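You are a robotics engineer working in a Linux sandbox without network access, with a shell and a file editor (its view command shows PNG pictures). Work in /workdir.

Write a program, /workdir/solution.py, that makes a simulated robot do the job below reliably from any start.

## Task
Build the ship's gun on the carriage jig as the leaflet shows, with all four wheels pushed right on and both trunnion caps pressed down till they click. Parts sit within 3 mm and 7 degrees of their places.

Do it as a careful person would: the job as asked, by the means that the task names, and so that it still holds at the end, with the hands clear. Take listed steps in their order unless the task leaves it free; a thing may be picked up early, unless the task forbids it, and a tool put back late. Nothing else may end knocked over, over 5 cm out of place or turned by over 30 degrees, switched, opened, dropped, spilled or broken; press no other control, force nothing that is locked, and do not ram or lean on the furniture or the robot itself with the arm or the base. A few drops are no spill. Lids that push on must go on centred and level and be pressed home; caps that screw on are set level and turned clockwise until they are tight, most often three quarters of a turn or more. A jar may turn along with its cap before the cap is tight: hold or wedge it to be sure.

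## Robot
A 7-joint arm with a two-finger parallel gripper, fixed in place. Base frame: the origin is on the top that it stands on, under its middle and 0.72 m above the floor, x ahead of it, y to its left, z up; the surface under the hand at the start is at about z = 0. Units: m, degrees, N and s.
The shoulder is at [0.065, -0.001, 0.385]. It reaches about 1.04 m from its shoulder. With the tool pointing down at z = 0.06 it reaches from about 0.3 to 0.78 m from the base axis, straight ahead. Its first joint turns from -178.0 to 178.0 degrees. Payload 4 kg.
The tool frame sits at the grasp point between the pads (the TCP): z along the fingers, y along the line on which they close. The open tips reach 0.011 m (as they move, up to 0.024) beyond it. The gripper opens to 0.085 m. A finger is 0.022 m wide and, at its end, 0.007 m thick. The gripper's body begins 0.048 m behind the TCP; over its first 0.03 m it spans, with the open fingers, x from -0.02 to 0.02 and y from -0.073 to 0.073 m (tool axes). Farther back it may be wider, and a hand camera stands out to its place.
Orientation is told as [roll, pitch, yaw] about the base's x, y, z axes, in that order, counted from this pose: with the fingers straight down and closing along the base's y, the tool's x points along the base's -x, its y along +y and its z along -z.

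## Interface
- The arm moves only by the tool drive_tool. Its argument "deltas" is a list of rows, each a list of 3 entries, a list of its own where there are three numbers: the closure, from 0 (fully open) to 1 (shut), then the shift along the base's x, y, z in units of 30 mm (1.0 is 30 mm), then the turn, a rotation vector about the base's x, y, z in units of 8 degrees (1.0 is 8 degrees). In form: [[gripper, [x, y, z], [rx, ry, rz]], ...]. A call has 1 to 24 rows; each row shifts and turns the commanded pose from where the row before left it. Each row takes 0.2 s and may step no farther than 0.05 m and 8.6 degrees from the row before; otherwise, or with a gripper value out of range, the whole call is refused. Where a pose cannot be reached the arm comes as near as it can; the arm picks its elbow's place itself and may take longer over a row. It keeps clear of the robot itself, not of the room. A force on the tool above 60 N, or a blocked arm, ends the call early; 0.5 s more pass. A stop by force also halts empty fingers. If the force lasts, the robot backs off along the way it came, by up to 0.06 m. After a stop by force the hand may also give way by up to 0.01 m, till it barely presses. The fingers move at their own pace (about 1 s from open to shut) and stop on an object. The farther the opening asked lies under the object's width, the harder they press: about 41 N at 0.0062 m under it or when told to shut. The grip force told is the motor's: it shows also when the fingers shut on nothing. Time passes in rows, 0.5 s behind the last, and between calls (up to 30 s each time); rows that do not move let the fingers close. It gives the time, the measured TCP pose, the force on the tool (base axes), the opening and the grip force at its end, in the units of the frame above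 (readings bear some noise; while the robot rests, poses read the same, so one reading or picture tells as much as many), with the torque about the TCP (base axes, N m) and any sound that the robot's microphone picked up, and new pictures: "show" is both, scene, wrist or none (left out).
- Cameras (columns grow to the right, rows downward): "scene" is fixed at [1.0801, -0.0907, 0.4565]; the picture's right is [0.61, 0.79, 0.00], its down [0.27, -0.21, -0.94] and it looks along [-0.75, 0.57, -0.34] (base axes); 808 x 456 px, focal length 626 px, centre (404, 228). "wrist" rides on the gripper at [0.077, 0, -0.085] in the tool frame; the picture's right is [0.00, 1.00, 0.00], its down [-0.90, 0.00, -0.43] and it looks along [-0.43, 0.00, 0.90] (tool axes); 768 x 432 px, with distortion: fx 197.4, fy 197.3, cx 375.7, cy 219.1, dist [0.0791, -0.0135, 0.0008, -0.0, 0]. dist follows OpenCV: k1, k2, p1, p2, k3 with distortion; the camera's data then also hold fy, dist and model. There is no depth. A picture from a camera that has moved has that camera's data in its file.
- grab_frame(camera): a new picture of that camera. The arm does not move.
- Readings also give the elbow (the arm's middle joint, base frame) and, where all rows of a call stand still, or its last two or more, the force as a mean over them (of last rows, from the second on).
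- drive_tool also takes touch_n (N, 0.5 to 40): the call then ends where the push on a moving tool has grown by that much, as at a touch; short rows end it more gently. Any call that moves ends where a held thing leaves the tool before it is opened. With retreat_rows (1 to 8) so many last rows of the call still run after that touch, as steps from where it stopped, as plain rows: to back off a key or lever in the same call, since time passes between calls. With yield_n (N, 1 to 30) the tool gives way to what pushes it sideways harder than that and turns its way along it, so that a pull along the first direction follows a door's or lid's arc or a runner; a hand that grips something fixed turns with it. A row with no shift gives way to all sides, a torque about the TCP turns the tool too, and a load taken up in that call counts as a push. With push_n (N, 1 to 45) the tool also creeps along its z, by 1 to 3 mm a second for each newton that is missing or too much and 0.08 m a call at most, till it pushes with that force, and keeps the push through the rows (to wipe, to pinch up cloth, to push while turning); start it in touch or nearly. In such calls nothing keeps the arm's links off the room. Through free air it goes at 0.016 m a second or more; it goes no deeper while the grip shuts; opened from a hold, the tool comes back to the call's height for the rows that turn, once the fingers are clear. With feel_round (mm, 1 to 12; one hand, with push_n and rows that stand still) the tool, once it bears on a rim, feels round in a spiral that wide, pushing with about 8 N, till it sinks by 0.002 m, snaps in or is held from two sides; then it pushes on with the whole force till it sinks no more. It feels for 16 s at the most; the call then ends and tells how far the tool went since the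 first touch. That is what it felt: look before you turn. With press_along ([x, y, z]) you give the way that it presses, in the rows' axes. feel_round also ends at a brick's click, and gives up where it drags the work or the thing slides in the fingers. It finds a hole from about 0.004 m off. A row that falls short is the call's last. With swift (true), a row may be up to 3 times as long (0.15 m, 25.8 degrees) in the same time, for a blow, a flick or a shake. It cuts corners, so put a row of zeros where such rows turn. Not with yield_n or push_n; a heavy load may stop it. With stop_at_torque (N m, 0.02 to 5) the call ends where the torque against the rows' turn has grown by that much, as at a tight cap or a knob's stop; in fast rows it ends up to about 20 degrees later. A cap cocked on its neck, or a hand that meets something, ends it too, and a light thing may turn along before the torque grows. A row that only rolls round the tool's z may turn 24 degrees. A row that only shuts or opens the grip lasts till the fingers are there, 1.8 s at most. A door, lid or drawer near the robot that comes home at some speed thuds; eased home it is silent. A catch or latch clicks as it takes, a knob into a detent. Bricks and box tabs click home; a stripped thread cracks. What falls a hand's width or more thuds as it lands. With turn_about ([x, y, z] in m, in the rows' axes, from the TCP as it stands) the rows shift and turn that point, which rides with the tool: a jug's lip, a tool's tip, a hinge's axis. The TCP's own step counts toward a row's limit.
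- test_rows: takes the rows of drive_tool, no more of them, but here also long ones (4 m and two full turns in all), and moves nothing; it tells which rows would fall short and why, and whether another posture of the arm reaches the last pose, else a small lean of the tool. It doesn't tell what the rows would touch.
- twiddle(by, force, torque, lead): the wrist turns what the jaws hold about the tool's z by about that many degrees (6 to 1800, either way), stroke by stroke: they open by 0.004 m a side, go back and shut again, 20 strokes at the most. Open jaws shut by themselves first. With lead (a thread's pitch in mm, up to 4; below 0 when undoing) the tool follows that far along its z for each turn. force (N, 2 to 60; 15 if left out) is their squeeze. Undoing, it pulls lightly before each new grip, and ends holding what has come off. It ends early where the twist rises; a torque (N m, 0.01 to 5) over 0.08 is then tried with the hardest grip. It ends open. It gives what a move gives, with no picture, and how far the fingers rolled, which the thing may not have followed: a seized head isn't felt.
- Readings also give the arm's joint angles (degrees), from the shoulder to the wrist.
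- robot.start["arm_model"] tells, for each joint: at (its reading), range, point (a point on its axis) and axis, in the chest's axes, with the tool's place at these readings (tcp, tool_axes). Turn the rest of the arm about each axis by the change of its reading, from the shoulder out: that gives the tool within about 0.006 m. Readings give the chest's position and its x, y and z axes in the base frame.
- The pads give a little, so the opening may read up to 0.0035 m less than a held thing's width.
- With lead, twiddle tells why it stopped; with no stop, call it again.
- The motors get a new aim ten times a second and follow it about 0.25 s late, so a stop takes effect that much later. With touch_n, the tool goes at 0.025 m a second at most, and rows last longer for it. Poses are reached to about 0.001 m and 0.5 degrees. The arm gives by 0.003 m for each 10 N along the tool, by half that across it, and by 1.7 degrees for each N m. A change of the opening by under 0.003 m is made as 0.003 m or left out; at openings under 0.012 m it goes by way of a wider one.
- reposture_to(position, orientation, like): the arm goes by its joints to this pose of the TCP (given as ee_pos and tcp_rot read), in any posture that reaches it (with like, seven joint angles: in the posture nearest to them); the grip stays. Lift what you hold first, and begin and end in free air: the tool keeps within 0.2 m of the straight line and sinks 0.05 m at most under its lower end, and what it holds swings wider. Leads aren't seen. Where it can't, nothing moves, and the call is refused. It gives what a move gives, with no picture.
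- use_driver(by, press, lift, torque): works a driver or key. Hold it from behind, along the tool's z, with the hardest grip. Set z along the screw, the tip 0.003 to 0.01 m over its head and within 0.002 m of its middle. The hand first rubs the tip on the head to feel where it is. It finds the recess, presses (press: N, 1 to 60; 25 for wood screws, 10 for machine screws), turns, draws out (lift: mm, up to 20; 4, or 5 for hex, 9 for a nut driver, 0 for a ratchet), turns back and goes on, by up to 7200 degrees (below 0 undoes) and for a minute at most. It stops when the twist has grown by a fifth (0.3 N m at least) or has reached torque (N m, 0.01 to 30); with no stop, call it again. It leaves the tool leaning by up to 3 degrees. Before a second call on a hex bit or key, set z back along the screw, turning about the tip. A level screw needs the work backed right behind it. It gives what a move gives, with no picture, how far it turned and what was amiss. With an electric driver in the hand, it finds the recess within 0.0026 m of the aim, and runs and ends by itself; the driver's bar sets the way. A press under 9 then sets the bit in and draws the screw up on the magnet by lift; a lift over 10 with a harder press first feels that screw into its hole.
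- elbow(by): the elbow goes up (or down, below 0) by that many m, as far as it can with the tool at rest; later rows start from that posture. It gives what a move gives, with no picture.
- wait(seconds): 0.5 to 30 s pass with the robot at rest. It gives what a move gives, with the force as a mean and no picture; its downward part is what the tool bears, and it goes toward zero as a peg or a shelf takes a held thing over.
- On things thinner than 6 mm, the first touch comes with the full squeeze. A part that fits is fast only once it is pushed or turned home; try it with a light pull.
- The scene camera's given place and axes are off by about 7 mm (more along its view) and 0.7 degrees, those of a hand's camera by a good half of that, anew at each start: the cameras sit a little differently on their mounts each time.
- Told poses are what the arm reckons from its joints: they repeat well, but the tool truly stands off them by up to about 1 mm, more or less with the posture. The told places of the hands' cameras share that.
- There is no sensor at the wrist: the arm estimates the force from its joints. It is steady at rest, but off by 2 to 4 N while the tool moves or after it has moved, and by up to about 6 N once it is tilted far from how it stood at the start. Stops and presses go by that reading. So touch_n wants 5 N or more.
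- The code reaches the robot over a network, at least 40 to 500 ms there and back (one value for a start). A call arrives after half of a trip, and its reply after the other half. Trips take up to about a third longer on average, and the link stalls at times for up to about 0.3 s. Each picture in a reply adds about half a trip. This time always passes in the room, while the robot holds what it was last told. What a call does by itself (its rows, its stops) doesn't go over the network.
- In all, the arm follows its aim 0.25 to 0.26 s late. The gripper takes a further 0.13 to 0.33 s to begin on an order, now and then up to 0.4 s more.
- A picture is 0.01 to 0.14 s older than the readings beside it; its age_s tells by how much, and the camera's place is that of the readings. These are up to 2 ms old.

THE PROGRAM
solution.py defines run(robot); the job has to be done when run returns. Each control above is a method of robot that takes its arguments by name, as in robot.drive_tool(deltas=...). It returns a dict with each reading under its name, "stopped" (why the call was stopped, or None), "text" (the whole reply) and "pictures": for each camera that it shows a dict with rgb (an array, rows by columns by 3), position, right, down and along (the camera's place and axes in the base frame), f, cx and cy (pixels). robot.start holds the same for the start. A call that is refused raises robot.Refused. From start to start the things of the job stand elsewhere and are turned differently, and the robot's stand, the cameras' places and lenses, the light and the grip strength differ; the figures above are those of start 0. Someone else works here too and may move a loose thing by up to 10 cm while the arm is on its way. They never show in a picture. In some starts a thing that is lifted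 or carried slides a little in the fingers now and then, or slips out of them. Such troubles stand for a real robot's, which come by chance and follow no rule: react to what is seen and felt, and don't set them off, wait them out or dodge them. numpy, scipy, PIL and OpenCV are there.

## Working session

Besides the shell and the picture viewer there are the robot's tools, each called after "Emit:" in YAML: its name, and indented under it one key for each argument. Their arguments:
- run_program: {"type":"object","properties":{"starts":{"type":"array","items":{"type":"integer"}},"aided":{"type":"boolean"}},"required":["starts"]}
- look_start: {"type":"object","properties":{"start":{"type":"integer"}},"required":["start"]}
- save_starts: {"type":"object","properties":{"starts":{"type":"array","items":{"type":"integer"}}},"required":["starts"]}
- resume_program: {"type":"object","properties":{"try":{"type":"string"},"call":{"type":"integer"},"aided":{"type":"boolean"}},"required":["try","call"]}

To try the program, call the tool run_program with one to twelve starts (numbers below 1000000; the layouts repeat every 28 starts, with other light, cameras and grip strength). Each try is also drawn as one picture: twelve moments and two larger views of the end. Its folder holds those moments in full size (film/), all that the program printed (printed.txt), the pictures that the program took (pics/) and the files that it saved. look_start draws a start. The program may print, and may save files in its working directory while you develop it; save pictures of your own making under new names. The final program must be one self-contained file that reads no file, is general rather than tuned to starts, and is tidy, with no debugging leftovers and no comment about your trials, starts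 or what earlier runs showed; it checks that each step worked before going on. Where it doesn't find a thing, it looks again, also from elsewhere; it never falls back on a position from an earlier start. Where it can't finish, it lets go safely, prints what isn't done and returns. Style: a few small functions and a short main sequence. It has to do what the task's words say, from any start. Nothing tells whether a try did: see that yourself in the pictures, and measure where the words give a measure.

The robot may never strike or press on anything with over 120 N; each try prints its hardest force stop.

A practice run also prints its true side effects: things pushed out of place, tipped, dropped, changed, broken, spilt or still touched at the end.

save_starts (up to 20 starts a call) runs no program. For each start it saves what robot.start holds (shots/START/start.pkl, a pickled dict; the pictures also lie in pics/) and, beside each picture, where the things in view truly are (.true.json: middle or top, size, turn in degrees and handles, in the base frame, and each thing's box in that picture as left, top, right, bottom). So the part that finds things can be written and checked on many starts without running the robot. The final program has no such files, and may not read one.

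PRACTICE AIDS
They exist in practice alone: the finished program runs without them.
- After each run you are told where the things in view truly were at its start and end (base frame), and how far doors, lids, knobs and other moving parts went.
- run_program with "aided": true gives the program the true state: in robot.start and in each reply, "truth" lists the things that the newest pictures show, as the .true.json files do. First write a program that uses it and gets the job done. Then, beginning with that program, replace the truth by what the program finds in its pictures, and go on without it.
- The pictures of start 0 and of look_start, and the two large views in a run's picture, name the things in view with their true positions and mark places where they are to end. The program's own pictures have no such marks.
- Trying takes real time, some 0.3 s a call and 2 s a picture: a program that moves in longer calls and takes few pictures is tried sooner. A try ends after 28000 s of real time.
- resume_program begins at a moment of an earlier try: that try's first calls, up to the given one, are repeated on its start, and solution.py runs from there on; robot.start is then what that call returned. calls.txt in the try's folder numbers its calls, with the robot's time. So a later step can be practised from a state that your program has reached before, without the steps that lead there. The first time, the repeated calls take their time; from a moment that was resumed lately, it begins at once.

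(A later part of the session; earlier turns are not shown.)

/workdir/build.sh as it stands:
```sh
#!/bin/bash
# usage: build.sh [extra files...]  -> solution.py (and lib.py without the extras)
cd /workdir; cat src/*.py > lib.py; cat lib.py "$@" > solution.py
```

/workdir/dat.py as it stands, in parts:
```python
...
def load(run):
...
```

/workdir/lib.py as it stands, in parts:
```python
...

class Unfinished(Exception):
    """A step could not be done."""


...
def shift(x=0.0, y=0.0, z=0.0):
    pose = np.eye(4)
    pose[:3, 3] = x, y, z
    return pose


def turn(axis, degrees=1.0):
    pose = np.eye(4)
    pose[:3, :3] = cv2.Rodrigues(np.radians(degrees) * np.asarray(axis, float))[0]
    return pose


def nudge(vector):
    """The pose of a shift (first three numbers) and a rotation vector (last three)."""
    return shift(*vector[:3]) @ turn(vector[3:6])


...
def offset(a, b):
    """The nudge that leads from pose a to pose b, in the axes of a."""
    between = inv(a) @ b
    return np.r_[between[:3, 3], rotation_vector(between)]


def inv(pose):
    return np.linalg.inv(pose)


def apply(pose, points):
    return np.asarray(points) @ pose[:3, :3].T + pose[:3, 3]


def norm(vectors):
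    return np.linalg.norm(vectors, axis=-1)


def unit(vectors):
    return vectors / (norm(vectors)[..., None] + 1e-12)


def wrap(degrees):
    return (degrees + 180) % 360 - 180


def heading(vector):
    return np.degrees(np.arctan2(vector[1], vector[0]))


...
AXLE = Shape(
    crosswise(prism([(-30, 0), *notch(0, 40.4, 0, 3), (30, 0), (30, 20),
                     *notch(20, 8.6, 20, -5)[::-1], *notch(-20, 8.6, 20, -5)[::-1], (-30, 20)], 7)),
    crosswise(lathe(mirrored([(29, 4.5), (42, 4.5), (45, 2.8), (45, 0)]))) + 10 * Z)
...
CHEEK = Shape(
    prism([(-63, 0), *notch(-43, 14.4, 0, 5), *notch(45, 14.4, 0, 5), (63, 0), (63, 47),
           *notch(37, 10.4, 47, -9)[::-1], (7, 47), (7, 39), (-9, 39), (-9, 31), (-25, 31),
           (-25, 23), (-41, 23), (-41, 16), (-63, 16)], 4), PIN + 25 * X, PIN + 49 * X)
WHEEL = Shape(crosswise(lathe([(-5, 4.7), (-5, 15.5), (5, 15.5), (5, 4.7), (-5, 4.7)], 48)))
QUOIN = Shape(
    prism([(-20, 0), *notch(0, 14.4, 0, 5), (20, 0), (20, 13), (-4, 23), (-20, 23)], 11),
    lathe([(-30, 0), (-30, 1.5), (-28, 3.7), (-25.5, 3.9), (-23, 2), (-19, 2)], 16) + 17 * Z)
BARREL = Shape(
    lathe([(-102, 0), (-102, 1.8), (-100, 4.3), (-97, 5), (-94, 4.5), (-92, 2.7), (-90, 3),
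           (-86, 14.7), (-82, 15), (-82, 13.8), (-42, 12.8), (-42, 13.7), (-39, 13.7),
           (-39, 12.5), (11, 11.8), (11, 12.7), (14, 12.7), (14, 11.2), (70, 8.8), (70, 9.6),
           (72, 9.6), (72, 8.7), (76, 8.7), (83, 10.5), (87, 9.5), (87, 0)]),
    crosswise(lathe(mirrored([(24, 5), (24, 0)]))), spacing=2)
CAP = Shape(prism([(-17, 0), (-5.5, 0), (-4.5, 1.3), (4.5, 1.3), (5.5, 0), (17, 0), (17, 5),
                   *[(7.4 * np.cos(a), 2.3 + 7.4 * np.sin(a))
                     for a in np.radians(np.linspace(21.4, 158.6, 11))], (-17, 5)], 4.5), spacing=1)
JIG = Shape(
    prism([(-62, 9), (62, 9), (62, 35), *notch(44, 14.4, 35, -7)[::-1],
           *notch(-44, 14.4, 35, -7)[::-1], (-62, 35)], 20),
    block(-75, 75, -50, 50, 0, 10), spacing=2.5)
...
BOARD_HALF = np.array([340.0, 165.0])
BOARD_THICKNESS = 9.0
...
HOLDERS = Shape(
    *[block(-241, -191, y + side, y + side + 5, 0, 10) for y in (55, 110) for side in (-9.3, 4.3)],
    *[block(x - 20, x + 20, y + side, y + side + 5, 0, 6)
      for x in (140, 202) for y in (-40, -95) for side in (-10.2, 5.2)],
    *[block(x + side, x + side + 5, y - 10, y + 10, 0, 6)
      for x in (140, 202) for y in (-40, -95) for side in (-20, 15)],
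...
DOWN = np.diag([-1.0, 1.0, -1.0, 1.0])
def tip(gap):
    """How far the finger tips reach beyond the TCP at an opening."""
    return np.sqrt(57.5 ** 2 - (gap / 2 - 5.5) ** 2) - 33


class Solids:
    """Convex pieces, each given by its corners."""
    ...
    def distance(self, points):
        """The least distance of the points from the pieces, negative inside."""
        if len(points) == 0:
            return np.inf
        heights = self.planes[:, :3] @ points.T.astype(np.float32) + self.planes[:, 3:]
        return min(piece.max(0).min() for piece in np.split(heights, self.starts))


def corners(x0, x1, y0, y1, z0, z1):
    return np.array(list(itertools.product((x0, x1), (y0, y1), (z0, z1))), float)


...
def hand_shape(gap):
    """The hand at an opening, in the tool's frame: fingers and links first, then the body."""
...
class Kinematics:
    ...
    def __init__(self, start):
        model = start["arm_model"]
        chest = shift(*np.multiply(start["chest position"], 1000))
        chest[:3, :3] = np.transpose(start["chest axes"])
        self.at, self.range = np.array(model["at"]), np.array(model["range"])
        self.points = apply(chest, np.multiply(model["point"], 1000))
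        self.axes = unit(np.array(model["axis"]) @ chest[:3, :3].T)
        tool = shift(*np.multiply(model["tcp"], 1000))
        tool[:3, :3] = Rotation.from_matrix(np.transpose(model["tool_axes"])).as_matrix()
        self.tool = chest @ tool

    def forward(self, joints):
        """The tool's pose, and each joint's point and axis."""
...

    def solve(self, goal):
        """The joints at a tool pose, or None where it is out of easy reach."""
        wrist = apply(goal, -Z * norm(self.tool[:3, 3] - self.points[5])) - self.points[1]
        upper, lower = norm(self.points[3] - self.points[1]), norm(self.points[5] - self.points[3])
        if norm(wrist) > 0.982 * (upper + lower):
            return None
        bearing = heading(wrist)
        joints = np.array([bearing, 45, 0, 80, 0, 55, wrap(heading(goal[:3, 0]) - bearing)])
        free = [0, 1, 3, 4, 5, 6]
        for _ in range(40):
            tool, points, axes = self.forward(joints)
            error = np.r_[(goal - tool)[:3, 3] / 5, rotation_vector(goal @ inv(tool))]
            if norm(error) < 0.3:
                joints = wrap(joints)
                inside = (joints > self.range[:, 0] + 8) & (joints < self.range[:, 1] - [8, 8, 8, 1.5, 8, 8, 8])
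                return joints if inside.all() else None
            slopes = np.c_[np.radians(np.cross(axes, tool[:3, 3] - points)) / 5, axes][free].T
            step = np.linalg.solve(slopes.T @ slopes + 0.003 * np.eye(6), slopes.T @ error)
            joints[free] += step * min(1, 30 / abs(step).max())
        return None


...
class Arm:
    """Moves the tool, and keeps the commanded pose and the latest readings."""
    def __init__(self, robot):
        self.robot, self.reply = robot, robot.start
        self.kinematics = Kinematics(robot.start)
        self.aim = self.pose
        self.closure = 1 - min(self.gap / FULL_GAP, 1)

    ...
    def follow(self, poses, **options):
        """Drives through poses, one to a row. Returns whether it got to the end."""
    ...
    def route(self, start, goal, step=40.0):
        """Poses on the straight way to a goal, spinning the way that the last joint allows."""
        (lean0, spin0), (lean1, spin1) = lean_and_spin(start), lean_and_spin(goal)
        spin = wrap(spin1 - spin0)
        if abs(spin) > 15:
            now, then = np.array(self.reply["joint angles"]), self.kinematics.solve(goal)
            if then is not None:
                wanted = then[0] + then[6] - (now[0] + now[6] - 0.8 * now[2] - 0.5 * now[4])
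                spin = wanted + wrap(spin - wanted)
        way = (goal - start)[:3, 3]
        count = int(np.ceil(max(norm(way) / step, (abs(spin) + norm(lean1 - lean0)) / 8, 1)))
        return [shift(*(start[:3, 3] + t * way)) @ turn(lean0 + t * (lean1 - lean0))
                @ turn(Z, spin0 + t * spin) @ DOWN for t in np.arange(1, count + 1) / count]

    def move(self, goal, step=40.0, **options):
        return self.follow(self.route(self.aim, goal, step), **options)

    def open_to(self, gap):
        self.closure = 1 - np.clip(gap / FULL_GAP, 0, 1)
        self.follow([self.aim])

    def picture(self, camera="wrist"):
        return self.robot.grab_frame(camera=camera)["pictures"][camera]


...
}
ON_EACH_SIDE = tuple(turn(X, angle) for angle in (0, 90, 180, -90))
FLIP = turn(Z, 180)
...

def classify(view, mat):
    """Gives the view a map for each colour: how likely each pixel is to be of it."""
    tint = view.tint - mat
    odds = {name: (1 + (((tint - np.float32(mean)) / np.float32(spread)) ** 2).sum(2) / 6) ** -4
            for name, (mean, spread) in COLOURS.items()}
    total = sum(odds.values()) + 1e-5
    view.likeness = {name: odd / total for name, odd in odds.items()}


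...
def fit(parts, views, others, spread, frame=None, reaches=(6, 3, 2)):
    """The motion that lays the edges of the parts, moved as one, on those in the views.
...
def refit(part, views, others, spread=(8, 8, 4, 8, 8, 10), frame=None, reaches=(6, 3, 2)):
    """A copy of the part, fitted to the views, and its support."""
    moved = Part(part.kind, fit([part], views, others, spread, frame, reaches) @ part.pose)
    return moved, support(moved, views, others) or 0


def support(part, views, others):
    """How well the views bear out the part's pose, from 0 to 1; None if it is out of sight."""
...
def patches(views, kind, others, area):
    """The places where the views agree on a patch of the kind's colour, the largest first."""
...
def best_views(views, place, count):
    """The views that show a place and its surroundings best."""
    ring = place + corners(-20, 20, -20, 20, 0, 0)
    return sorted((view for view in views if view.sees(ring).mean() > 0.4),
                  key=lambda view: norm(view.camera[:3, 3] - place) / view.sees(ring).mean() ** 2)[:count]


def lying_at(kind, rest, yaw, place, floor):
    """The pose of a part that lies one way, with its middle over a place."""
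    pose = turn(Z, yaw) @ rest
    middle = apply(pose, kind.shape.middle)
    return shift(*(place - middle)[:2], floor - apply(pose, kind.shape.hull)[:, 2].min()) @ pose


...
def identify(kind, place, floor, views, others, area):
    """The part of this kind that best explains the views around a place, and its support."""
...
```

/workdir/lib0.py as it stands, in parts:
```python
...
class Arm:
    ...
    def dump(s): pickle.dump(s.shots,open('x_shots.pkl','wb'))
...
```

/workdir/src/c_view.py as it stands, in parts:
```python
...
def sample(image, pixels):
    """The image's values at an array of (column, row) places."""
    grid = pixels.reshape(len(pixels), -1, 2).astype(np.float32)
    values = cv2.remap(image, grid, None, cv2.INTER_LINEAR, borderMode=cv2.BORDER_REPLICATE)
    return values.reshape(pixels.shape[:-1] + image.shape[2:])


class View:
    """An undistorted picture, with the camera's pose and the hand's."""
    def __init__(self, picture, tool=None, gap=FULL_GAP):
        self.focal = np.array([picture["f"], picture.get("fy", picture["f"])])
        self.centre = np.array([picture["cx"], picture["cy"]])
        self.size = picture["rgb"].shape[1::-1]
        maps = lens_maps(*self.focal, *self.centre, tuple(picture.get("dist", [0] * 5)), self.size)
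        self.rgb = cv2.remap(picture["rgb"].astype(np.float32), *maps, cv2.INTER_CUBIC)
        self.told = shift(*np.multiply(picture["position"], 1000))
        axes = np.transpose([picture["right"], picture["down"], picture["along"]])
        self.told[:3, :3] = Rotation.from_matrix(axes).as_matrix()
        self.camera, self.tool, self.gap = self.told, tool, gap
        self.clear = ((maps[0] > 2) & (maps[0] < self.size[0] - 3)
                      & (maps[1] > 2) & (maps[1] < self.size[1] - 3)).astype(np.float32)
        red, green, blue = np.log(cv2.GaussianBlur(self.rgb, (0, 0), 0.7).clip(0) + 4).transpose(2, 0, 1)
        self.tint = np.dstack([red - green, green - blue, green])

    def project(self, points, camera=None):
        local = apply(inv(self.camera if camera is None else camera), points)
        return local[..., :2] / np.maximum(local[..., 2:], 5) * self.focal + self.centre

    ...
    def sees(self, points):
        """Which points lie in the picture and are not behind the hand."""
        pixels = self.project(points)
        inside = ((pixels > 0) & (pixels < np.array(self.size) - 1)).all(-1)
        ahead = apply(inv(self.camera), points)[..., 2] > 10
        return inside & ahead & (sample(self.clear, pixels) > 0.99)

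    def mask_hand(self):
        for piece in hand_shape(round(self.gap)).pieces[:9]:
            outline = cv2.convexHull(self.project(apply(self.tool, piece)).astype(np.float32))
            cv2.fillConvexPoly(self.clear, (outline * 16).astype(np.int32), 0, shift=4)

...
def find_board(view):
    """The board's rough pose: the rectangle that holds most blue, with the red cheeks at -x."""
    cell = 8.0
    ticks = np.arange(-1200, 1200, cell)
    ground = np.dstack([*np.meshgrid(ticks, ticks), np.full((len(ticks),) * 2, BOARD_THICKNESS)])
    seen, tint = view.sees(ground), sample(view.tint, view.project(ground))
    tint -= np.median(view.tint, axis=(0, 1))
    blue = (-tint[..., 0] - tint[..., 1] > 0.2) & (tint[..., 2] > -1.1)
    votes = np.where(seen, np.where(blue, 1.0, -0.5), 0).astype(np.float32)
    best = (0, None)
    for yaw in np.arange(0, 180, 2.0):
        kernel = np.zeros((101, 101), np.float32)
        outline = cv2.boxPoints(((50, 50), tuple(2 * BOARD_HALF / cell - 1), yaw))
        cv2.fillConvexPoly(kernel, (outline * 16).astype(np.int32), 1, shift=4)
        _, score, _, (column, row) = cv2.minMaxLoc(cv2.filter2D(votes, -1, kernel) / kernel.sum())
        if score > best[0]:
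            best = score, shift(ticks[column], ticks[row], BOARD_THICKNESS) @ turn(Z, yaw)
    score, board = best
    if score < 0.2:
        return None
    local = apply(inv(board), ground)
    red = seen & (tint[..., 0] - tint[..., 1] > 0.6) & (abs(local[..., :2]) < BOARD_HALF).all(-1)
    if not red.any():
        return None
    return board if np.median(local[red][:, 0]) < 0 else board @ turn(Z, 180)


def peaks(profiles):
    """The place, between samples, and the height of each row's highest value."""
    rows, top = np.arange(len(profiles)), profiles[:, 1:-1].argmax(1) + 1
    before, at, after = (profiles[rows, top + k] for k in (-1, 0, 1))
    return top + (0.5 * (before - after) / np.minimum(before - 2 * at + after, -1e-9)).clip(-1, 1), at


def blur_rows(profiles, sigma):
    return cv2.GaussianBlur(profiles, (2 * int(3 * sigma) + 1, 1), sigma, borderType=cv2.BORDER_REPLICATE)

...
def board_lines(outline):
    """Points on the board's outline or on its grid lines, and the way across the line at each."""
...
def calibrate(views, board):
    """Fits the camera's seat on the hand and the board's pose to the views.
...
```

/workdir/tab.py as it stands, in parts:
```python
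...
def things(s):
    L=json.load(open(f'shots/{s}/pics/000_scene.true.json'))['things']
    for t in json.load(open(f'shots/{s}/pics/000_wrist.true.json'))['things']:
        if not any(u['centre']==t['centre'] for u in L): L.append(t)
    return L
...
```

```bash
cd /workdir && python3 - <<'E'
p='src/a_geom.py'; s=open(p).read()
s=s.replace('''class Unfinished(Exception):
    """A step could not be done."""
''','''class Mishap(Exception):
    """Something went wrong that is worth another try."""


class Unfinished(Exception):
    """A step could not be done."""
''')
open(p,'w').write(s)

p='src/d_fit.py'; s=open(p).read()
i=s.index('ON_EACH_SIDE = '); j=s.index('def classify(')
s=s[:i].rstrip('\n')+'\n\n\n'+s[j:]
open(p,'w').write(s)
E
cat > src/b_kinds.py <<'E'


# ---------------------------------------------------------------- kinds of parts

@dataclass(eq=False)
class Grip:
    """The tool's pose in a part's frame. Only a firm grip will do for fitting the part."""
    tool: np.ndarray
    width: float
    cost: float
    firm: bool


def grips(width, frames, pitches, depths, sides=(0,), firm=True):
    """Grips that close along the frames' y axes, with the tips a depth past their origins."""
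    return [Grip(frame @ turn(Y, pitch) @ DOWN @ shift(side, 0, depth - tip(width)) @ flip, width,
                 0.3 * rank + 3 * (depths[0] - depth) / (abs(depths[0]) + 2) + abs(side) / 8, firm)
            for rank, frame in enumerate(frames) for pitch in pitches for depth in depths
            for side in sides for flip in (SAME, FLIP)]


@dataclass(eq=False)
class Kind:
    """A sort of part.

    Rests are the ways in which it can lie, upright first. Twins are the turns that leave it
    the same. Entry is how far it slides into its seat.
    """
    name: str
    count: int
    shape: Shape
    colour: str
    rests: tuple = ()
    twins: tuple = ()
    entry: float = 0
    grips: tuple = ()


@dataclass(eq=False)
class Part:
    """A part on the bench. Its seat is its pose on the jig, once it is fitted."""
    kind: Kind
    pose: np.ndarray
    seat: np.ndarray = None

    @property
    def middle(self):
        return apply(self.pose, self.kind.shape.middle)


def turns(axis, *angles):
    return tuple(turn(axis, angle) for angle in angles)


SAME, FLIP, ACROSS = turns(Z, 0, 180, 90)
UPRIGHT = (0, 8, -8, 15, -15, 23, -23, 30, -30, 45, -45)
CORNERWISE = (35, -35, 45, -45, 55, -55, 135, -135)

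AXLES = Kind(
    "axletree", 2, AXLE, "wood", turns(Y, 0, 90, -90, 180), (SAME, FLIP), 10,
    grips(14, [shift(z=20) @ ACROSS], UPRIGHT, (8.2, 6.5, 5, 3.5))
    + grips(60, [shift(z=10)], CORNERWISE, (-6,), firm=False))
CHEEKS = Kind(
    "cheek", 2, CHEEK, "red", turns(X, 0, 90, -90), (SAME,), 10,
    grips(8, [shift(x, 0, 39) for x in (14, 22, 30)], UPRIGHT, (20, 16, 12, 8)))
WHEELS = Kind(
    "wheel", 4, WHEEL, "wood", turns(X, 0, 90, -90),
    tuple(flip @ roll for flip in (SAME, FLIP) for roll in turns(Y, *range(0, 360, 15))), 15,
    grips(31, [ACROSS], (0, 10, 20, 30, 45), (7, 4.5), (0, 3, -3, 6, -6))
    + grips(31, [ACROSS], (45, 55, 35), (2.5, 1), (7.5, -7.5), firm=False))
QUOINS = Kind(
    "quoin", 1, QUOIN, "yellow", turns(X, 0, 90, -90, 180) + turns(Y, 157.4, 90), (SAME,), 18,
    grips(22, [shift(x, 0, 23) for x in (-11, -13)], UPRIGHT, (10, 8, 6, 4))
    + grips(22, [shift(z=11)], range(-135, 181, 45), (2, -2), firm=False)
    + grips(50, [shift(-5, 0, z) @ ACROSS for z in (10, 14)], CORNERWISE, (0, -2), firm=False))
BARRELS = Kind(
    "barrel", 1, BARREL, "black", turns(Y, 1.5), (SAME,), 15,
    grips(26.5, [shift(-59.5) @ roll for roll in turns(X, 0, 10, -10, 20, -20)], UPRIGHT, (8, 6, 4))
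    + grips(25, [shift(-25) @ roll for roll in turns(X, *range(0, 360, 20))], UPRIGHT, (6,), firm=False))
CAPS = Kind(
    "trunnion cap", 2, CAP, "yellow", turns(X, 0, 90, -90) + turns(Y, 163, -163), (SAME, FLIP), 6,
    grips(34, [shift(z=5) @ ACROSS], UPRIGHT[:7], (3.7, 2.7), (0, 3, -3, 5, -5))
    + grips(9, [shift(z=5)], UPRIGHT, (3.7, 1, -1), firm=False)
    + grips(34, [shift(z=2.5) @ ACROSS], CORNERWISE, (1, -0.5), (0, 8, -8), firm=False))
JIGS = Kind("jig", 1, JIG, "pale", (SAME,), (SAME, FLIP))
FIXTURES = Kind("holders", 1, HOLDERS, "pale")
KINDS = JIGS, CHEEKS, BARRELS, QUOINS, CAPS, AXLES, WHEELS
E
cat > src/e_bench.py <<'E'


# ---------------------------------------------------------------- the bench

FOUND = 0.38
SUPPORTS = 0.0, BOARD_THICKNESS, BOARD_THICKNESS + 7


def room_shape(board):
    """What stands around the work: table, board, leaflet, walls and the robot's own stand."""
    leaflet = [(x, y, z) for x in (-340, 340) for y, z in ((172, -9), (318, 262), (430, 262), (430, -9))]
    around = [corners(-900, 900, -900, 900, -300, -9), corners(-340, 340, -165, 165, -100, 0), leaflet,
              corners(590, 900, -900, 900, -9, 900), corners(-900, 900, 570, 900, -9, 900)]
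    stand = [corners(-110, 122, -135, 222, 58, 100), corners(-105, 105, -105, 105, 0, 450),
             corners(-100, -30, 135, 205, 0, 900)]
    return Solids([apply(board, piece) for piece in around] + stand)


def resting(part):
    """The part set flat on the table, the board or a holder, if it lies nearly so."""
    shape, up = part.kind.shape, part.pose[2, :3]
    rest = max((rest[2, :3] for rest in part.kind.rests), key=lambda rest: rest @ up)
    tilt = np.degrees(np.cross(part.pose[:3, :3] @ rest, Z))
    pose = shift(*part.middle) @ turn(tilt) @ shift(*-part.middle) @ part.pose
    drop = min(SUPPORTS - apply(pose, shape.hull)[:, 2].min(), key=abs)
    if norm(tilt) < 180 / shape.radius and abs(drop) < 3.5:
        return Part(part.kind, shift(z=drop) @ pose)
    return None


def refine(part, views, others):
    """A copy of a loose part, fitted to the views, and its support."""
    free, score = refit(part, views, others)
    flat = resting(free)
    if flat:
        flat, flat_score = refit(flat, views, others, (4, 4, 0.01, 0.01, 0.01, 5), reaches=(3, 2))
        if flat_score > 0.8 * score:
            return flat, max(score, flat_score)
    return free, score


class Bench:
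    """Keeps track of the board and the parts, and moves the hand about clear of them."""

    def __init__(self, robot):
        self.arm = Arm(robot)
        self.camera_seat, self.mat = SAME, None
        self.board = self.room = None
        self.parts, self.held = [], None

    # ---- what is known

    def of_kind(self, kind):
        return [part for part in self.parts if part.kind is kind]

    def others(self, *parts):
        return [Part(FIXTURES, self.board)] + [part for part in self.parts if part not in parts]

    @property
    def jig(self):
        return self.of_kind(JIGS)[0]

    def area(self, kind):
        """The corners of the area in which a part of this kind may lie."""
        x, y, z = (335, 160, 0) if kind is JIGS else (470, 207, -BOARD_THICKNESS)
        return apply(self.board, [(-x, -y, z), (x, -y, z), (x, y, z), (-x, y, z)])

    def floor(self, place):
        return BOARD_THICKNESS * (abs(apply(inv(self.board), place)[:2]) < BOARD_HALF + 3).all()

    def obstacles(self, *spared):
        return np.vstack([apply(part.pose, part.kind.shape.hull) for part in self.others(*spared)])

    def clearance(self, tool, solids, obstacles):
        """How far solids that ride on the tool are from the room and from the obstacles."""
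        near = obstacles[abs(obstacles - tool[:3, 3]).max(1) < 135]
        return min(solids.distance(apply(inv(tool), near)), self.room.distance(apply(tool, solids.points)))

    # ---- moving

    def travel(self, goal):
        """Goes up, across and down to a pose, as low as the things on the way allow."""
        arm, solids = self.arm, hand_shape(round(self.arm.gap))
        obstacles = self.obstacles(self.held and self.held[0])
        if self.held:
            part, grip = self.held
            box = corners(*np.c_[part.kind.shape.low, part.kind.shape.high].ravel())
            solids = Solids(solids.pieces + [apply(inv(grip.tool), box)])
        wanted = min(10, *(self.clearance(end, solids, obstacles) - 1.5 for end in (arm.aim, goal)))
        for height in min(arm.aim[2, 3], goal[2, 3]) + np.array([0, 15, 30, 50, 75, 100, 140, 200]):
            up, over = (shift(z=max(0, height - end[2, 3])) @ end for end in (arm.aim, goal))
            legs = [(arm.aim, up), (up, over), (over, goal)]
            close = [pose for a, b in legs for pose in arm.route(a, b, 15)]
            if (all(self.clearance(pose, solids, obstacles) > wanted for pose in close)
                    and all(arm.kinematics.within_reach(pose) for pose in close)):
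                path = [pose for a, b in legs for pose in arm.route(a, b, 30)]
                if not arm.follow(path + [goal]):
                    raise Mishap("the arm was stopped on its way")
                return
        raise Mishap("no clear way")

    def usable(self, tool, margin=15):
        return (self.arm.kinematics.strain(tool) < 2
                and self.clearance(tool, hand_shape(round(self.arm.gap)), self.obstacles()) > margin)

    # ---- looking

    def snap(self):
        view = View(self.arm.picture(), self.arm.pose, self.arm.gap)
        self.prepare(view)
        return view

    def prepare(self, view):
        view.camera = view.told @ self.camera_seat
        view.mask_hand()
        if self.mat is not None:
            classify(view, self.mat)

    def look_at(self, place, spin=None, sides=(-45, 45), height=55):
        """Views of a place from close by, one from each side."""
        spin = lean_and_spin(self.arm.aim)[1] if spin is None else spin
        outward, views = np.cross(unit(place * [1, 1, 0] - 60 * X), Z), []
        for side in sides:
            options = (shift(*place + rise * Z) @ turn(outward, lean) @ turn(Z, spin + extra)
                       @ shift(30, side, 0) @ DOWN
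                       for rise in (height, height + 40, height + 90) for lean in (0, 15, -15, 30, -30)
                       for extra in (0, 30, -30, 60, -60, 90, -90, 180))
            pose = next(filter(self.usable, options), None)
            if pose is not None:
                self.travel(pose)
                views.append(self.snap())
        return views

    def find_bench(self):
        """Finds the board, in the scene camera's picture or else by looking round."""
        arm = self.arm
        arm.move(shift(z=max(0, 340 - arm.aim[2, 3])) @ arm.aim)
        board = find_board(View(arm.picture("scene")))
        for _ in range(4):
            if board is not None:
                over = (board @ shift(0, -20, 320) @ turn(Z, spin) @ shift(30) @ DOWN for spin in (-90, 90))
                arm.move(min(over, key=arm.kinematics.strain))
            view = self.snap()
            seen = find_board(view)
            if seen is not None and board is not None and norm((seen - board)[:3, 3]) < 120:
                self.board, self.room = seen, room_shape(seen)
                return view
            board = seen
            if seen is None:
                arm.move(shift(*arm.aim[:3, 3]) @ turn(Z, heading(arm.aim[:3, 0]) + 270) @ DOWN)
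        raise Unfinished("the board was not found")

    def overview(self, height=150):
        """Views of the whole board, with the hand turned and leaning in several ways."""
        stops = [(-190, -90, 0), (0, -90, 20), (190, -90, 0), (190, 90, 0), (0, 90, -20), (-190, 90, 0),
                 (0, 0, 15), (0, 180, 15), (0, 0, -15), (0, 180, -15)]
        poses = [next(filter(self.usable, (
            self.board @ shift(x * share, -30, height) @ turn(Z, spin + extra) @ shift(30) @ turn(Y, lean) @ DOWN
            for share in (1, 0.75, 0.5) for extra in (0, 30, -30))), None) for x, spin, lean in stops]
        views = []
        for pose in sorted((pose for pose in poses if pose is not None), key=self.arm.kinematics.winding):
            self.travel(pose)
            views.append(self.snap())
        return views

    def survey(self):
        """Finds the board, calibrates the hand's camera on it, and finds the parts."""
        views = [self.find_bench(), *self.overview()]
        self.camera_seat, self.board, error = calibrate(views, self.board)
        if error > 0.5:
            raise Unfinished("the camera could not be calibrated on the board")
        self.room = room_shape(self.board)
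        spots = apply(self.board, board_lines(False)[0] + [5, 5, 0])
        self.mat = np.median(np.vstack([sample(view.tint, view.project(spots))[view.sees(spots)]
                                        for view in views]), axis=0)
        for view in views:
            self.prepare(view)
        self.search(views)

    def search(self, views):
        """Adds those of the missing parts that the views show."""
        for kind in KINDS:
            missing = len(self.of_kind(kind)) < kind.count
            for place in patches(views, kind, self.others(), self.area(kind)) if missing else ():
                others = self.others()
                part, score = identify(kind, place, self.floor(place), views, others, self.area(kind))
                if score > FOUND and all(norm(part.middle - other.middle) > 9 for other in self.parts):
                    self.parts.append(refine(part, best_views(views, part.middle, 4), others)[0])
                if len(self.of_kind(kind)) == kind.count:
                    break

    def confirm(self, part, views):
        """Fits a loose part to new views. If it is no longer there, it is looked for nearby."""
        moved, score = refine(part, views, self.others(part))
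        if score < FOUND:
            self.parts.remove(part)
            self.search(views)
            raise Mishap(f"the {part.kind.name} is not where it was")
        part.pose = moved.pose

    def locate_jig(self, views, *spared):
        """Fits the jig, and all that sits on it, to new views."""
        group = [self.jig] + [part for part in self.parts if part.seat is not None and part not in spared]
        motion = fit(group, views, self.others(*group), (4, 4, 0.02, 0.01, 0.01, 3))
        for part in self.parts:
            if part is self.jig or part.seat is not None:
                part.pose = motion @ part.pose
        return support(self.jig, views, self.others(self.jig))
E
cat > src/f_job.py <<'E'


# ---------------------------------------------------------------- choosing a grip

APPROACH = 32


@dataclass(eq=False)
class Plan:
    """A grip, the twin of the part that it takes, the pose to put it in, and the openings."""
    cost: float
    grip: Grip
    twin: np.ndarray
    goal: np.ndarray
    open_before: float
    open_after: float


def lean_cost(pose):
    return (np.degrees(np.arccos(np.clip(-pose[..., 2, 2], -1, 1))) / 18) ** 2


def pose_cost(bench, tool, grip, way, own, obstacles):
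    """The cost of holding a part with the tool at a pose, and the opening to use there.

    The open hand comes or goes along its fingers; with the part it goes or comes by the way.
    """
    kinematics, back = bench.arm.kinematics, tool @ shift(z=-APPROACH)
    if not kinematics.within_reach(tool):
        return np.inf, 0
    shut = min(bench.clearance(shift(*way * t) @ tool, hand_shape(round(grip.width)), obstacles)
               for t in (0, 0.5, 1))
    if shut < 0.9:
        return np.inf, 0
    best, everything = (np.inf, 0), np.vstack([obstacles, own])
    for spare in (14, 9, 6):
        hand = hand_shape(round(grip.width + spare))
        room = min(shut, *(bench.clearance(tool @ shift(z=-t * APPROACH), hand, everything) for t in (0, 0.5, 1)))
        if room > 0.9:
            best = min(best, (0.6 * max(0, 3 - room) + (14 - spare) / 8, grip.width + spare))
    if best[0] == np.inf:
        return best
    return best[0] + max(kinematics.strain(pose) for pose in (tool, back, shift(*way) @ tool)), best[1]


def cheapest(bench, part, poses, grip, way, obstacles, limit):
    """Of the poses of a part, the one at which a grip costs least: cost, index and opening."""
    leans, best = lean_cost(poses @ grip.tool), (np.inf, None, 0)
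    for index in np.argsort(leans):
        if leans[index] >= min(limit, best[0], 11):
            break
        own = apply(poses[index], part.kind.shape.hull)
        cost, gap = pose_cost(bench, poses[index] @ grip.tool, grip, way, own, obstacles)
        if cost + leans[index] < best[0]:
            best = cost + leans[index], index, gap
    return best


def plan_move(bench, part, goals, way, firm):
    """The best way to take a part to one of the goals, coming in by the way; None if there is none."""
    kind, obstacles, best = part.kind, bench.obstacles(part), None
    starts, goals = part.pose @ np.array(kind.twins), np.array(goals)
    options = [(grip.cost, lean_cost(starts @ grip.tool).min(), lean_cost(goals @ grip.tool).min(), grip)
               for grip in kind.grips if grip.firm or not firm]
    for cost, start_lean, goal_lean, grip in sorted(options, key=lambda option: sum(option[:3])):
        limit = (best.cost - 0.1 if best else 30) - cost
        if start_lean + goal_lean >= limit:
            break
        taking, twin, before = cheapest(bench, part, starts, grip, 20 * Z, obstacles, limit - goal_lean)
        putting, goal, after = cheapest(bench, part, goals, grip, way, obstacles, limit - taking)
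        if taking + putting < limit:
            best = Plan(cost + taking + putting, grip, kind.twins[twin], goals[goal], before, after)
    return best


def free_spot(bench, part):
    """A clear place on the board, in easy reach and not far from the jig."""
    obstacles = bench.obstacles(part)[:, :2]
    spots = apply(bench.board, [(x, y, 0) for x in range(-240, 241, 20) for y in range(-110, 111, 20)])
    return max(spots, key=lambda spot: min(norm(obstacles - spot[:2]).min() - part.kind.shape.radius, 45)
               - abs(norm(spot[:2] - [60, 0]) - 500) / 8 - norm(spot - part.middle) / 30)


def plan_regrip(bench, part):
    """A move to a free spot, from where the part is easier to take: upright if that can be."""
    spot = free_spot(bench, part)
    for rest in part.kind.rests:
        if rest is part.kind.rests[0] or rest[2, 2] > part.pose[2, 2] + 0.3:
            goals = [lying_at(part.kind, rest, yaw, spot, BOARD_THICKNESS) for yaw in range(0, 360, 30)]
            plan = plan_move(bench, part, goals, 20 * Z, firm=False)
            if plan:
                return plan
    return None


# ---------------------------------------------------------------- handling parts

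def pick_up(bench, part, plan):
    arm, grip = bench.arm, plan.grip
    part.pose = part.pose @ plan.twin
    top = np.r_[part.middle[:2], apply(part.pose, part.kind.shape.hull)[:, 2].max()]
    views = bench.look_at(top, lean_and_spin(part.pose @ grip.tool)[1])
    bench.confirm(part, views)
    arm.open_to(plan.open_before)
    bench.travel(part.pose @ grip.tool @ shift(z=-APPROACH))
    last = bench.snap()
    if (support(part, [last], bench.others(part)) or 1) < FOUND / 2:
        bench.confirm(part, [last])
    bench.confirm(part, views + [last])
    tool = part.pose @ grip.tool
    arm.settle(tool @ shift(z=-14))
    arm.reach(tool, touch_n=8)
    if offset(arm.pose, tool)[2] > 2:
        arm.move(tool @ shift(z=-APPROACH))
        raise Mishap(f"the fingers met something above the {part.kind.name}")
    arm.open_to(grip.width - 8)
    if not -4 < arm.gap - grip.width < 2:
        arm.open_to(plan.open_before)
        arm.move(tool @ shift(z=-APPROACH))
        raise Mishap(f"the fingers missed the {part.kind.name}")
    error = offset(tool, arm.pose) * [1, 0, 1, 0, 1, 0]
    bench.held = part, Grip(grip.tool @ nudge(error), grip.width, 0, grip.firm)
    note("picked", part.kind.name, offset(tool, arm.pose), arm.gap, arm.reply["gripper_force"])
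    arm.move(shift(z=20) @ arm.aim, 10)
    check_hold(bench)


def check_hold(bench):
    part, grip = bench.held
    if bench.arm.gap < grip.width - 5:
        bench.held = None
        bench.parts.remove(part)
        raise Mishap(f"the {part.kind.name} slipped out of the fingers")
    part.pose = bench.arm.pose @ inv(grip.tool)


def check_in_hand(bench, view):
    part, grip = bench.held
    seen, score = refit(part, [view], bench.others(part), (3, 1, 3, 1, 5, 1), frame=view.tool)
    note("in hand", offset(view.tool, seen.pose @ grip.tool), score)


def put(bench, plan, way, goal_of):
    arm = bench.arm
    part, grip = bench.held
    bench.travel(shift(*way * (part.kind.entry + 18)) @ goal_of() @ grip.tool)
    check_hold(bench)
    arm.settle(shift(*way * (part.kind.entry + 4)) @ goal_of() @ grip.tool)
    check_hold(bench)
    view = bench.snap()
    check_in_hand(bench, view)
    before = bench.jig.pose
    bench.locate_jig([view])
    note("jig", offset(before, bench.jig.pose))
    tool = goal_of() @ grip.tool
    arm.settle(shift(*way * (part.kind.entry + 2)) @ tool)
    for depth in (part.kind.entry - 2, part.kind.entry / 2, 2, 0, -2, -4):
        done = arm.reach(shift(*way * depth) @ tool, touch_n=6)
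        note("in", depth, (inv(bench.jig.pose) @ arm.pose - inv(bench.jig.pose) @ tool)[:3, 3], offset(tool, arm.pose)[3:], arm.force, arm.reply["stopped"], arm.reply.get("sound"))
        if not done:
            break
    arm.open_to(plan.open_after)
    part.pose, bench.held = goal_of(), None
    arm.move(arm.aim @ shift(z=-APPROACH), 12)


def fit_part(bench, kind, seat, way):
    """Fits a loose part of this kind into a seat on the jig, coming from the side of the way."""
    for _ in range(6):
        try:
            jig = bench.jig
            way_in = jig.pose[:3, :3] @ way
            loose = [part for part in bench.of_kind(kind) if part.seat is None]
            goals = [jig.pose @ seat @ twin for twin in kind.twins]
            plans = [(plan_move(bench, part, goals, way_in * (kind.entry + 18), True), part) for part in loose]
            plan, part = min(plans, key=lambda p: p[0].cost if p[0] else np.inf)
            if plan is None:
                plan = plan_regrip(bench, part)
                note("regrip", plan.cost, offset(DOWN, plan.grip.tool), plan.open_before, plan.open_after)
                pick_up(bench, part, plan)
                put(bench, plan, Z, lambda: plan.goal)
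                continue
            note("plan", kind.name, plan.cost, offset(DOWN, plan.grip.tool), plan.open_before, plan.open_after)
            placed = inv(jig.pose) @ plan.goal
            pick_up(bench, part, plan)
            put(bench, plan, way_in, lambda: jig.pose @ placed)
            part.seat = placed
            top = np.r_[part.middle[:2], apply(part.pose, part.kind.shape.hull)[:, 2].max()]
            views = bench.look_at(top)
            before = jig.pose
            bench.locate_jig(views, part)
            seen, score = refit(part, views, bench.others(part))
            note("seated", offset(part.pose, seen.pose), score, "jig", offset(before, jig.pose))
            return
        except Mishap as mishap:
            print(mishap)
            if bench.held:
                raise
            if any(len(bench.of_kind(k)) < k.count for k in KINDS):
                bench.search(bench.overview())


def run(robot):
    bench = Bench(robot)
    bench.survey()
    note([part.kind.name for part in bench.parts])
    if (bench.jig.pose[:3, 0] @ bench.board[:3, 0]) < 0:
        bench.jig.pose = bench.jig.pose @ FLIP
    bench.locate_jig(bench.look_at(bench.jig.middle + 20 * Z))
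    for x in (44, -44):
        fit_part(bench, AXLES, shift(x, 0, 25), Z)
    for y in (20, -20):
        fit_part(bench, CHEEKS, shift(-1, y, 35), Z)
    for side in (-1, 1):
        for x in (44, -44):
            fit_part(bench, WHEELS, shift(x, 35 * side, 35), side * Y)
    fit_part(bench, QUOINS, shift(-44, 0, 40), Z)
    fit_part(bench, BARRELS, shift(36, 0, 78), Z)
    for y in (20, -20):
        fit_part(bench, CAPS, shift(36, y, 82), Z)
E
git init -q 2>/dev/null; mv src/b_kinds.py src/bb_kinds.py; ls src; python3 - <<'E'
p='/workdir/src/b_hand.py'; s=open(p).read()
old=s[s.index('    def solve(self, goal):'):s.index('        bearing = heading(wrist)')]
new='''    def wrist(self, goal):
        """Where the wrist is from the shoulder, and the share of the arm's length that this takes."""
        upper, lower, hand = norm(np.diff([*self.points[1::2], self.tool[:3, 3]], axis=0))
        wrist = apply(goal, -Z * hand) - self.base
        return wrist, norm(wrist - 5 * unit(wrist * [1, 1, 0])) / (upper + lower)

    def within_reach(self, goal):
        return 0.335 < self.wrist(goal)[1] < 0.982

    def solve(self, goal):
        """The joints at a tool pose, or None where it is out of reach."""
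        if not self.within_reach(goal):
            return None
        wrist = self.wrist(goal)[0]
'''
s=s.replace(old,new)
s=s.replace('''                joints = wrap(joints)
                inside = (joints > self.range[:, 0] + 8) & (joints < self.range[:, 1] - [8, 8, 8, 1.5, 8, 8, 8])
                return joints if inside.all() else None
''','''                return wrap(joints)
''')
s=s.replace('''        self.tool = chest @ tool
''','''        self.tool = chest @ tool
        self.base = np.r_[self.points[0, :2], self.points[1, 2]]
''')
s=s.replace('''self.at, self.range = np.array(model["at"]), np.array(model["range"])''','''self.at = np.array(model["at"])''')
s=s.replace('''        return None


def lean_and_spin''','''        return None

    def strain(self, goal):
        """A cost for a pose that grows as the joints near their ends."""
        joints = self.solve(goal)
        if joints is None or (abs(joints) > [165, 120, 90, 144.5, 75, 108, 158]).any():
            return np.inf
        return (max(0, abs(joints[6]) - 110) / 20 + max(0, abs(joints[4]) - 40) / 15
                + max(0, 35 - joints[3]) / 12 + max(0, joints[3] - 138) / 6)

    def winding(self, goal):
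        """The tool's spin, counted through the joints and so not wrapped."""
        joints = self.solve(goal)
        return joints[0] + joints[6] - 0.5 * joints[4]


def lean_and_spin''')
old=s[s.index('        if abs(spin) > 15:'):s.index('        way = (goal - start)')]
new='''        if abs(spin) > 15 and self.kinematics.solve(goal) is not None:
            now = self.reply["joint angles"]
            wanted = self.kinematics.winding(goal) - (now[0] + now[6] - 0.8 * now[2] - 0.5 * now[4])
            spin = wanted + wrap(spin - wanted)
'''
s=s.replace(old,new)
s=s.replace('''        count = int(np.ceil(max(norm(way) / step, (abs(spin) + norm(lean1 - lean0)) / 8, 1)))
''','''        count = int(np.ceil(max(norm(way) / step, (abs(spin) + norm(lean1 - lean0)) / 8) - 1e-6))
''')
s=s.replace('''        self.aim = self.pose
        self.closure''','''        self.aim, self.lag = self.pose, np.zeros(3)
        self.closure''')
s=s.replace('''    def open_to(self''','''    def settle(self, goal):
        """Moves to a pose close by, and makes up for what the joints fall short of it."""
        self.lag = np.zeros(3)
        self.move(goal, 8)
        note("settle", (goal - self.pose)[:3, 3])

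    def reach(self, goal, **options):
        return self.move(shift(*self.lag) @ goal, 4, **options)

    def open_to(self''')
open(p,'w').write(s)
E
cat > dbg.py <<'E'


import pickle, time, traceback
T0 = time.time(); SHOTS = []
def note(*a):
    def f(x):
        if isinstance(x, np.ndarray): return np.array2string(x.round(1), precision=1, suppress_small=True, separator=' ', floatmode='fixed')
        if isinstance(x, (float, np.floating)): return f'{x:.2f}'
        return str(x)
    print(f'{NC[0]:3d} p{len(SHOTS):<3d}', *map(f, a))
NC = [0]; BENCH = []
class Spy:
    def __init__(s, r): s.r = r; s.start = r.start; s.Refused = r.Refused
    def __getattr__(s, n):
        def call(**k):
            out = getattr(s.r, n)(**k); NC[0] += 1
            if out.get('stopped') and 'touch' not in str(out.get('stopped')) or 'out of reach' in out['text']: note('!!', out['text'][:200].replace('\n', ' | '))
            return out
        return call
_snap = Bench.snap
def snap(self):
    BENCH[:] = [self]
    r = self.arm.robot.grab_frame(camera='wrist'); p = r['pictures']['wrist']
    self.arm.picture = lambda camera='wrist': p
    v = _snap(self); del self.arm.picture
    q = dict(p); q['rgb'] = cv2.imencode('.png', p['rgb'])[1]
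    SHOTS.append(dict(pic=q, tool=v.tool, gap=v.gap, truth=r.get('truth'), call=NC[0], held=self.held and (self.parts.index(self.held[0]), self.held[1].tool.copy(), self.held[1].width),
                      parts=[(x.kind.name, x.pose.copy(), x.seat) for x in self.parts]))
    return v
Bench.snap = snap
_run = run
def run(robot):
    try:
        _run(Spy(robot))
    except Exception:
        print(traceback.format_exc()[-1200:])
    b = BENCH[0]
    pickle.dump(dict(shots=SHOTS, seat=b.camera_seat, board=b.board, mat=b.mat), open('x_log.pkl', 'wb'))
    print('real', round(time.time() - T0), 'cpu', round(time.process_time()), 'calls', NC[0], 'pics', len(SHOTS))
E
python3 - <<'E'
p='/workdir/src/c_view.py'; s=open(p).read()
s=s.replace('''        self.clear = ((maps[0] > 2) & (maps[0] < self.size[0] - 3)
                      & (maps[1] > 2) & (maps[1] < self.size[1] - 3)).astype(np.float32)
''','''        self.inside = ((maps[0] > 2) & (maps[0] < self.size[0] - 3)
                       & (maps[1] > 2) & (maps[1] < self.size[1] - 3))
        self.clear = self.inside.astype(np.float32)
''')
s=s.replace('''    def mask_hand(self):
''','''    def mask_hand(self):
        self.clear = self.inside.astype(np.float32)
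''')
open(p,'w').write(s)
E
LC_ALL=C ls src; sed -i 's#cat src/\*.py#cat $(LC_ALL=C ls src/*.py)#' build.sh; ./build.sh dbg.py
cat > t_plan.py <<'E'
import sys,time,pickle,types
from lib import *
import lib
from tab import things
KD={'axletree':AXLES,'carriage cheek':CHEEKS,'carriage wheel':WHEELS,'quoin':QUOINS,'gun barrel':BARRELS,'trunnion cap':CAPS,'carriage jig':JIGS}
def world(s):
    d=pickle.load(open(f'shots/{s}/start.pkl','rb')); b=Bench(types.SimpleNamespace(start=d))
    L=things(s); ch=[t for t in L if t['name']=='carriage cheek']; y=ch[0]['yaw']
    c=np.mean([t['centre'] for t in ch],0)*1000
    b.board=shift(c[0],c[1],9)@turn(Z,y)@shift(216,-82.5); b.room=room_shape(b.board)
    b.parts=[Part(JIGS,b.board@shift(0,35))]
    for t in L:
        k=KD.get(t['name'])
        if k in(None,JIGS): continue
        R=turn(Z,t['yaw'])
        if t['tilt']==90: R=R@(turn(Y,90) if k is AXLES else turn(X,90))
        elif k is BARRELS: R=R@turn(X,t['tilt'])
        elif t['tilt']:
            opts=[R@turn(X if k is AXLES else Y,sg*t['tilt']) for sg in(1,-1)]
            C=shift(*np.array(t['centre'])*1000)
            R=max(opts,key=lambda R:b.room.distance(apply(C@R@shift(*-k.shape.middle),k.shape.hull)))
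        P=shift(*np.array(t['centre'])*1000)@R@shift(*-k.shape.middle); p=Part(k,P)
        b.parts.append((resting(p) if k is not BARRELS and t['tilt'] in(0,90) else None) or p)
    return b
STEPS=[(AXLES,shift(x,0,25),Z) for x in(44,-44)]+[(CHEEKS,shift(-1,y,35),Z) for y in(20,-20)]+[(WHEELS,shift(x,35*s,35),s*Y) for s in(-1,1) for x in(44,-44)]+[(QUOINS,shift(-44,0,40),Z),(BARRELS,shift(36,0,78),Z)]+[(CAPS,shift(36,y,82),Z) for y in(20,-20)]
def lean(P): return round(norm(lean_and_spin(P)[0]))
if __name__=='__main__':
  for s in map(int,sys.argv[1:]):
    b=world(s); jig=b.jig; o=f'{s}:'; t0=time.time()
    for kind,seat,way in STEPS:
      for _ in range(3):
        loose=[p for p in b.of_kind(kind) if p.seat is None]
        if not loose: break
        goals=[jig.pose@seat@t for t in kind.twins]
        plans=[(plan_move(b,p,goals,jig.pose[:3,:3]@way*(kind.entry+18),True),p) for p in loose]
        plan,p=min(plans,key=lambda p:p[0].cost if p[0] else np.inf); tag=''
        if plan is None: plan=plan_regrip(b,p); tag='R'
        if plan is None: o+=f' {kind.name[:2]}:NONE'; p.pose=goals[0]; p.seat=seat; break
        o+=f" {tag}{kind.name[:2]}:{plan.cost:.1f}/{lean(p.pose@plan.twin@plan.grip.tool)}/{lean(plan.goal@plan.grip.tool)}"
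        p.pose=plan.goal
        if not tag: p.seat=seat; break
    print(o,f'{time.time()-t0:.0f}s',flush=True)
E
python3 t_plan.py 0 2 4 8
```

```text
a_geom.py
b_hand.py
bb_kinds.py
c_view.py
d_fit.py
e_bench.py
f_job.py
a_geom.py
b_hand.py
bb_kinds.py
c_view.py
d_fit.py
e_bench.py
f_job.py
0: ax:0.5/0/0 ax:0.5/0/0 ch:0.0/0/0 ch:0.0/0/0 wh:1.7/10/10 wh:2.3/0/15 wh:2.2/10/10 wh:3.4/18/10 qu:0.6/0/0 ba:0.3/0/0 Rtr:4.1/15/15 tr:2.0/0/0 Rtr:5.5/15/15 tr:2.0/0/0 74s
2: ax:0.5/0/0 ax:NONE ch:0.0/0/0 ch:0.2/0/0 wh:1.6/10/10 wh:2.2/10/10 wh:2.2/10/10 wh:3.4/18/10 qu:0.6/0/0 ba:0.3/0/0 Rtr:4.1/15/15 tr:2.0/0/0 Rtr:4.8/15/15 tr:2.0/0/0 72s
4: ax:6.8/23/23 Rax:8.3/35/35 ax:0.5/0/0 ch:0.0/0/0 ch:0.0/0/0 wh:2.3/10/10 wh:1.8/0/15 wh:2.2/10/10 Rwh:15.9/55/35 wh:1.4/0/15 qu:0.6/0/0 ba:0.3/0/0 tr:1.6/0/0 tr:1.6/0/0 65s
8: ax:3.3/15/15 ax:NONE ch:0.1/0/0 ch:0.4/8/8 wh:2.3/10/10 wh:2.2/10/10 wh:1.7/10/10 wh:2.9/15/15 qu:0.6/0/0 ba:0.3/0/0 Rtr:3.1/8/8 tr:2.0/0/0 Rtr:4.1/15/15 tr:2.0/0/0 89s
```

```bash
cd /workdir && export OMP_NUM_THREADS=1 OPENBLAS_NUM_THREADS=1 && python3 -c "
import cProfile,pstats,sys
sys.argv=['x','6']
cProfile.run(open('t_plan.py').read(),'/tmp/p.out')
pstats.Stats('/tmp/p.out').sort_stats('tottime').print_stats(12)" | cut -c1-150 | tail -22; python3 - <<'E'
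from t_plan import *
b=world(2); p=[p for p in b.of_kind(AXLES) if abs(p.pose[2,2])<.5][0]
ob=b.obstacles(p); print(apply(inv(b.board),p.middle),len(ob),len(hand_shape(60).points),len(hand_shape(60).planes),len(b.room.planes))
for g in AXLES.grips:
    if g.firm: continue
    T=p.pose@g.tool
    if lean(T)<60: print(lean(T),b.arm.kinematics.wrist(T)[1].round(2),b.arm.kinematics.solve(T),b.clearance(T,hand_shape(60),ob),b.clearance(T,hand_shape(74),apply(p.pose,AXLE.hull)))
E
```

```text
Wed Dec 30 09:53:39 2026    /tmp/p.out

         15264072 function calls (15189666 primitive calls) in 86.719 seconds

   Ordered by: internal time
   List reduced from 2525 to 12 due to restriction <12>

   ncalls  tottime  percall  cumtime  percall filename:lineno(function)
  1236948   40.354    0.000   40.354    0.000 {method 'reduce' of 'numpy.ufunc' objects}
    50112   18.313    0.000   29.270    0.001 /workdir/lib.py:248(distance)
    25056    9.878    0.000   77.471    0.003 /workdir/lib.py:993(clearance)
   166580    4.689    0.000    4.714    0.000 /workdir/lib.py:61(apply)
    74744    0.782    0.000    0.782    0.000 {built-in method builtins.abs}
    95784    0.627    0.000    0.627    0.000 {Rodrigues}
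    13402    0.607    0.000    2.061    0.000 /workdir/lib.py:292(forward)
    13402    0.476    0.000    1.637    0.000 /workdir/lib.py:47(rotation_vector)
     3057    0.366    0.000    5.829    0.002 /workdir/lib.py:312(solve)


[  85. -188.   -2.] 31937 1504 86 48
55 1.27 None 1.4303429 3.6787624
55 1.27 None -21.068716 -21.068716
45 1.21 None 3.4639196 5.436841
45 1.21 None 3.4639196 4.1851687
35 1.15 None 5.6049385 5.4349546
35 1.15 None 5.6049385 5.4349546
45 0.7 [ 67.52564324  68.71452649   0.          90.41719025 107.14857893
  34.82038711  28.76029135] -4.8148313 -4.8148313
45 0.7 [  67.52573615   68.71458383    0.           90.41702475  107.14836857
   34.82042911 -151.23954247] 0.5410156 -2.7642217
```

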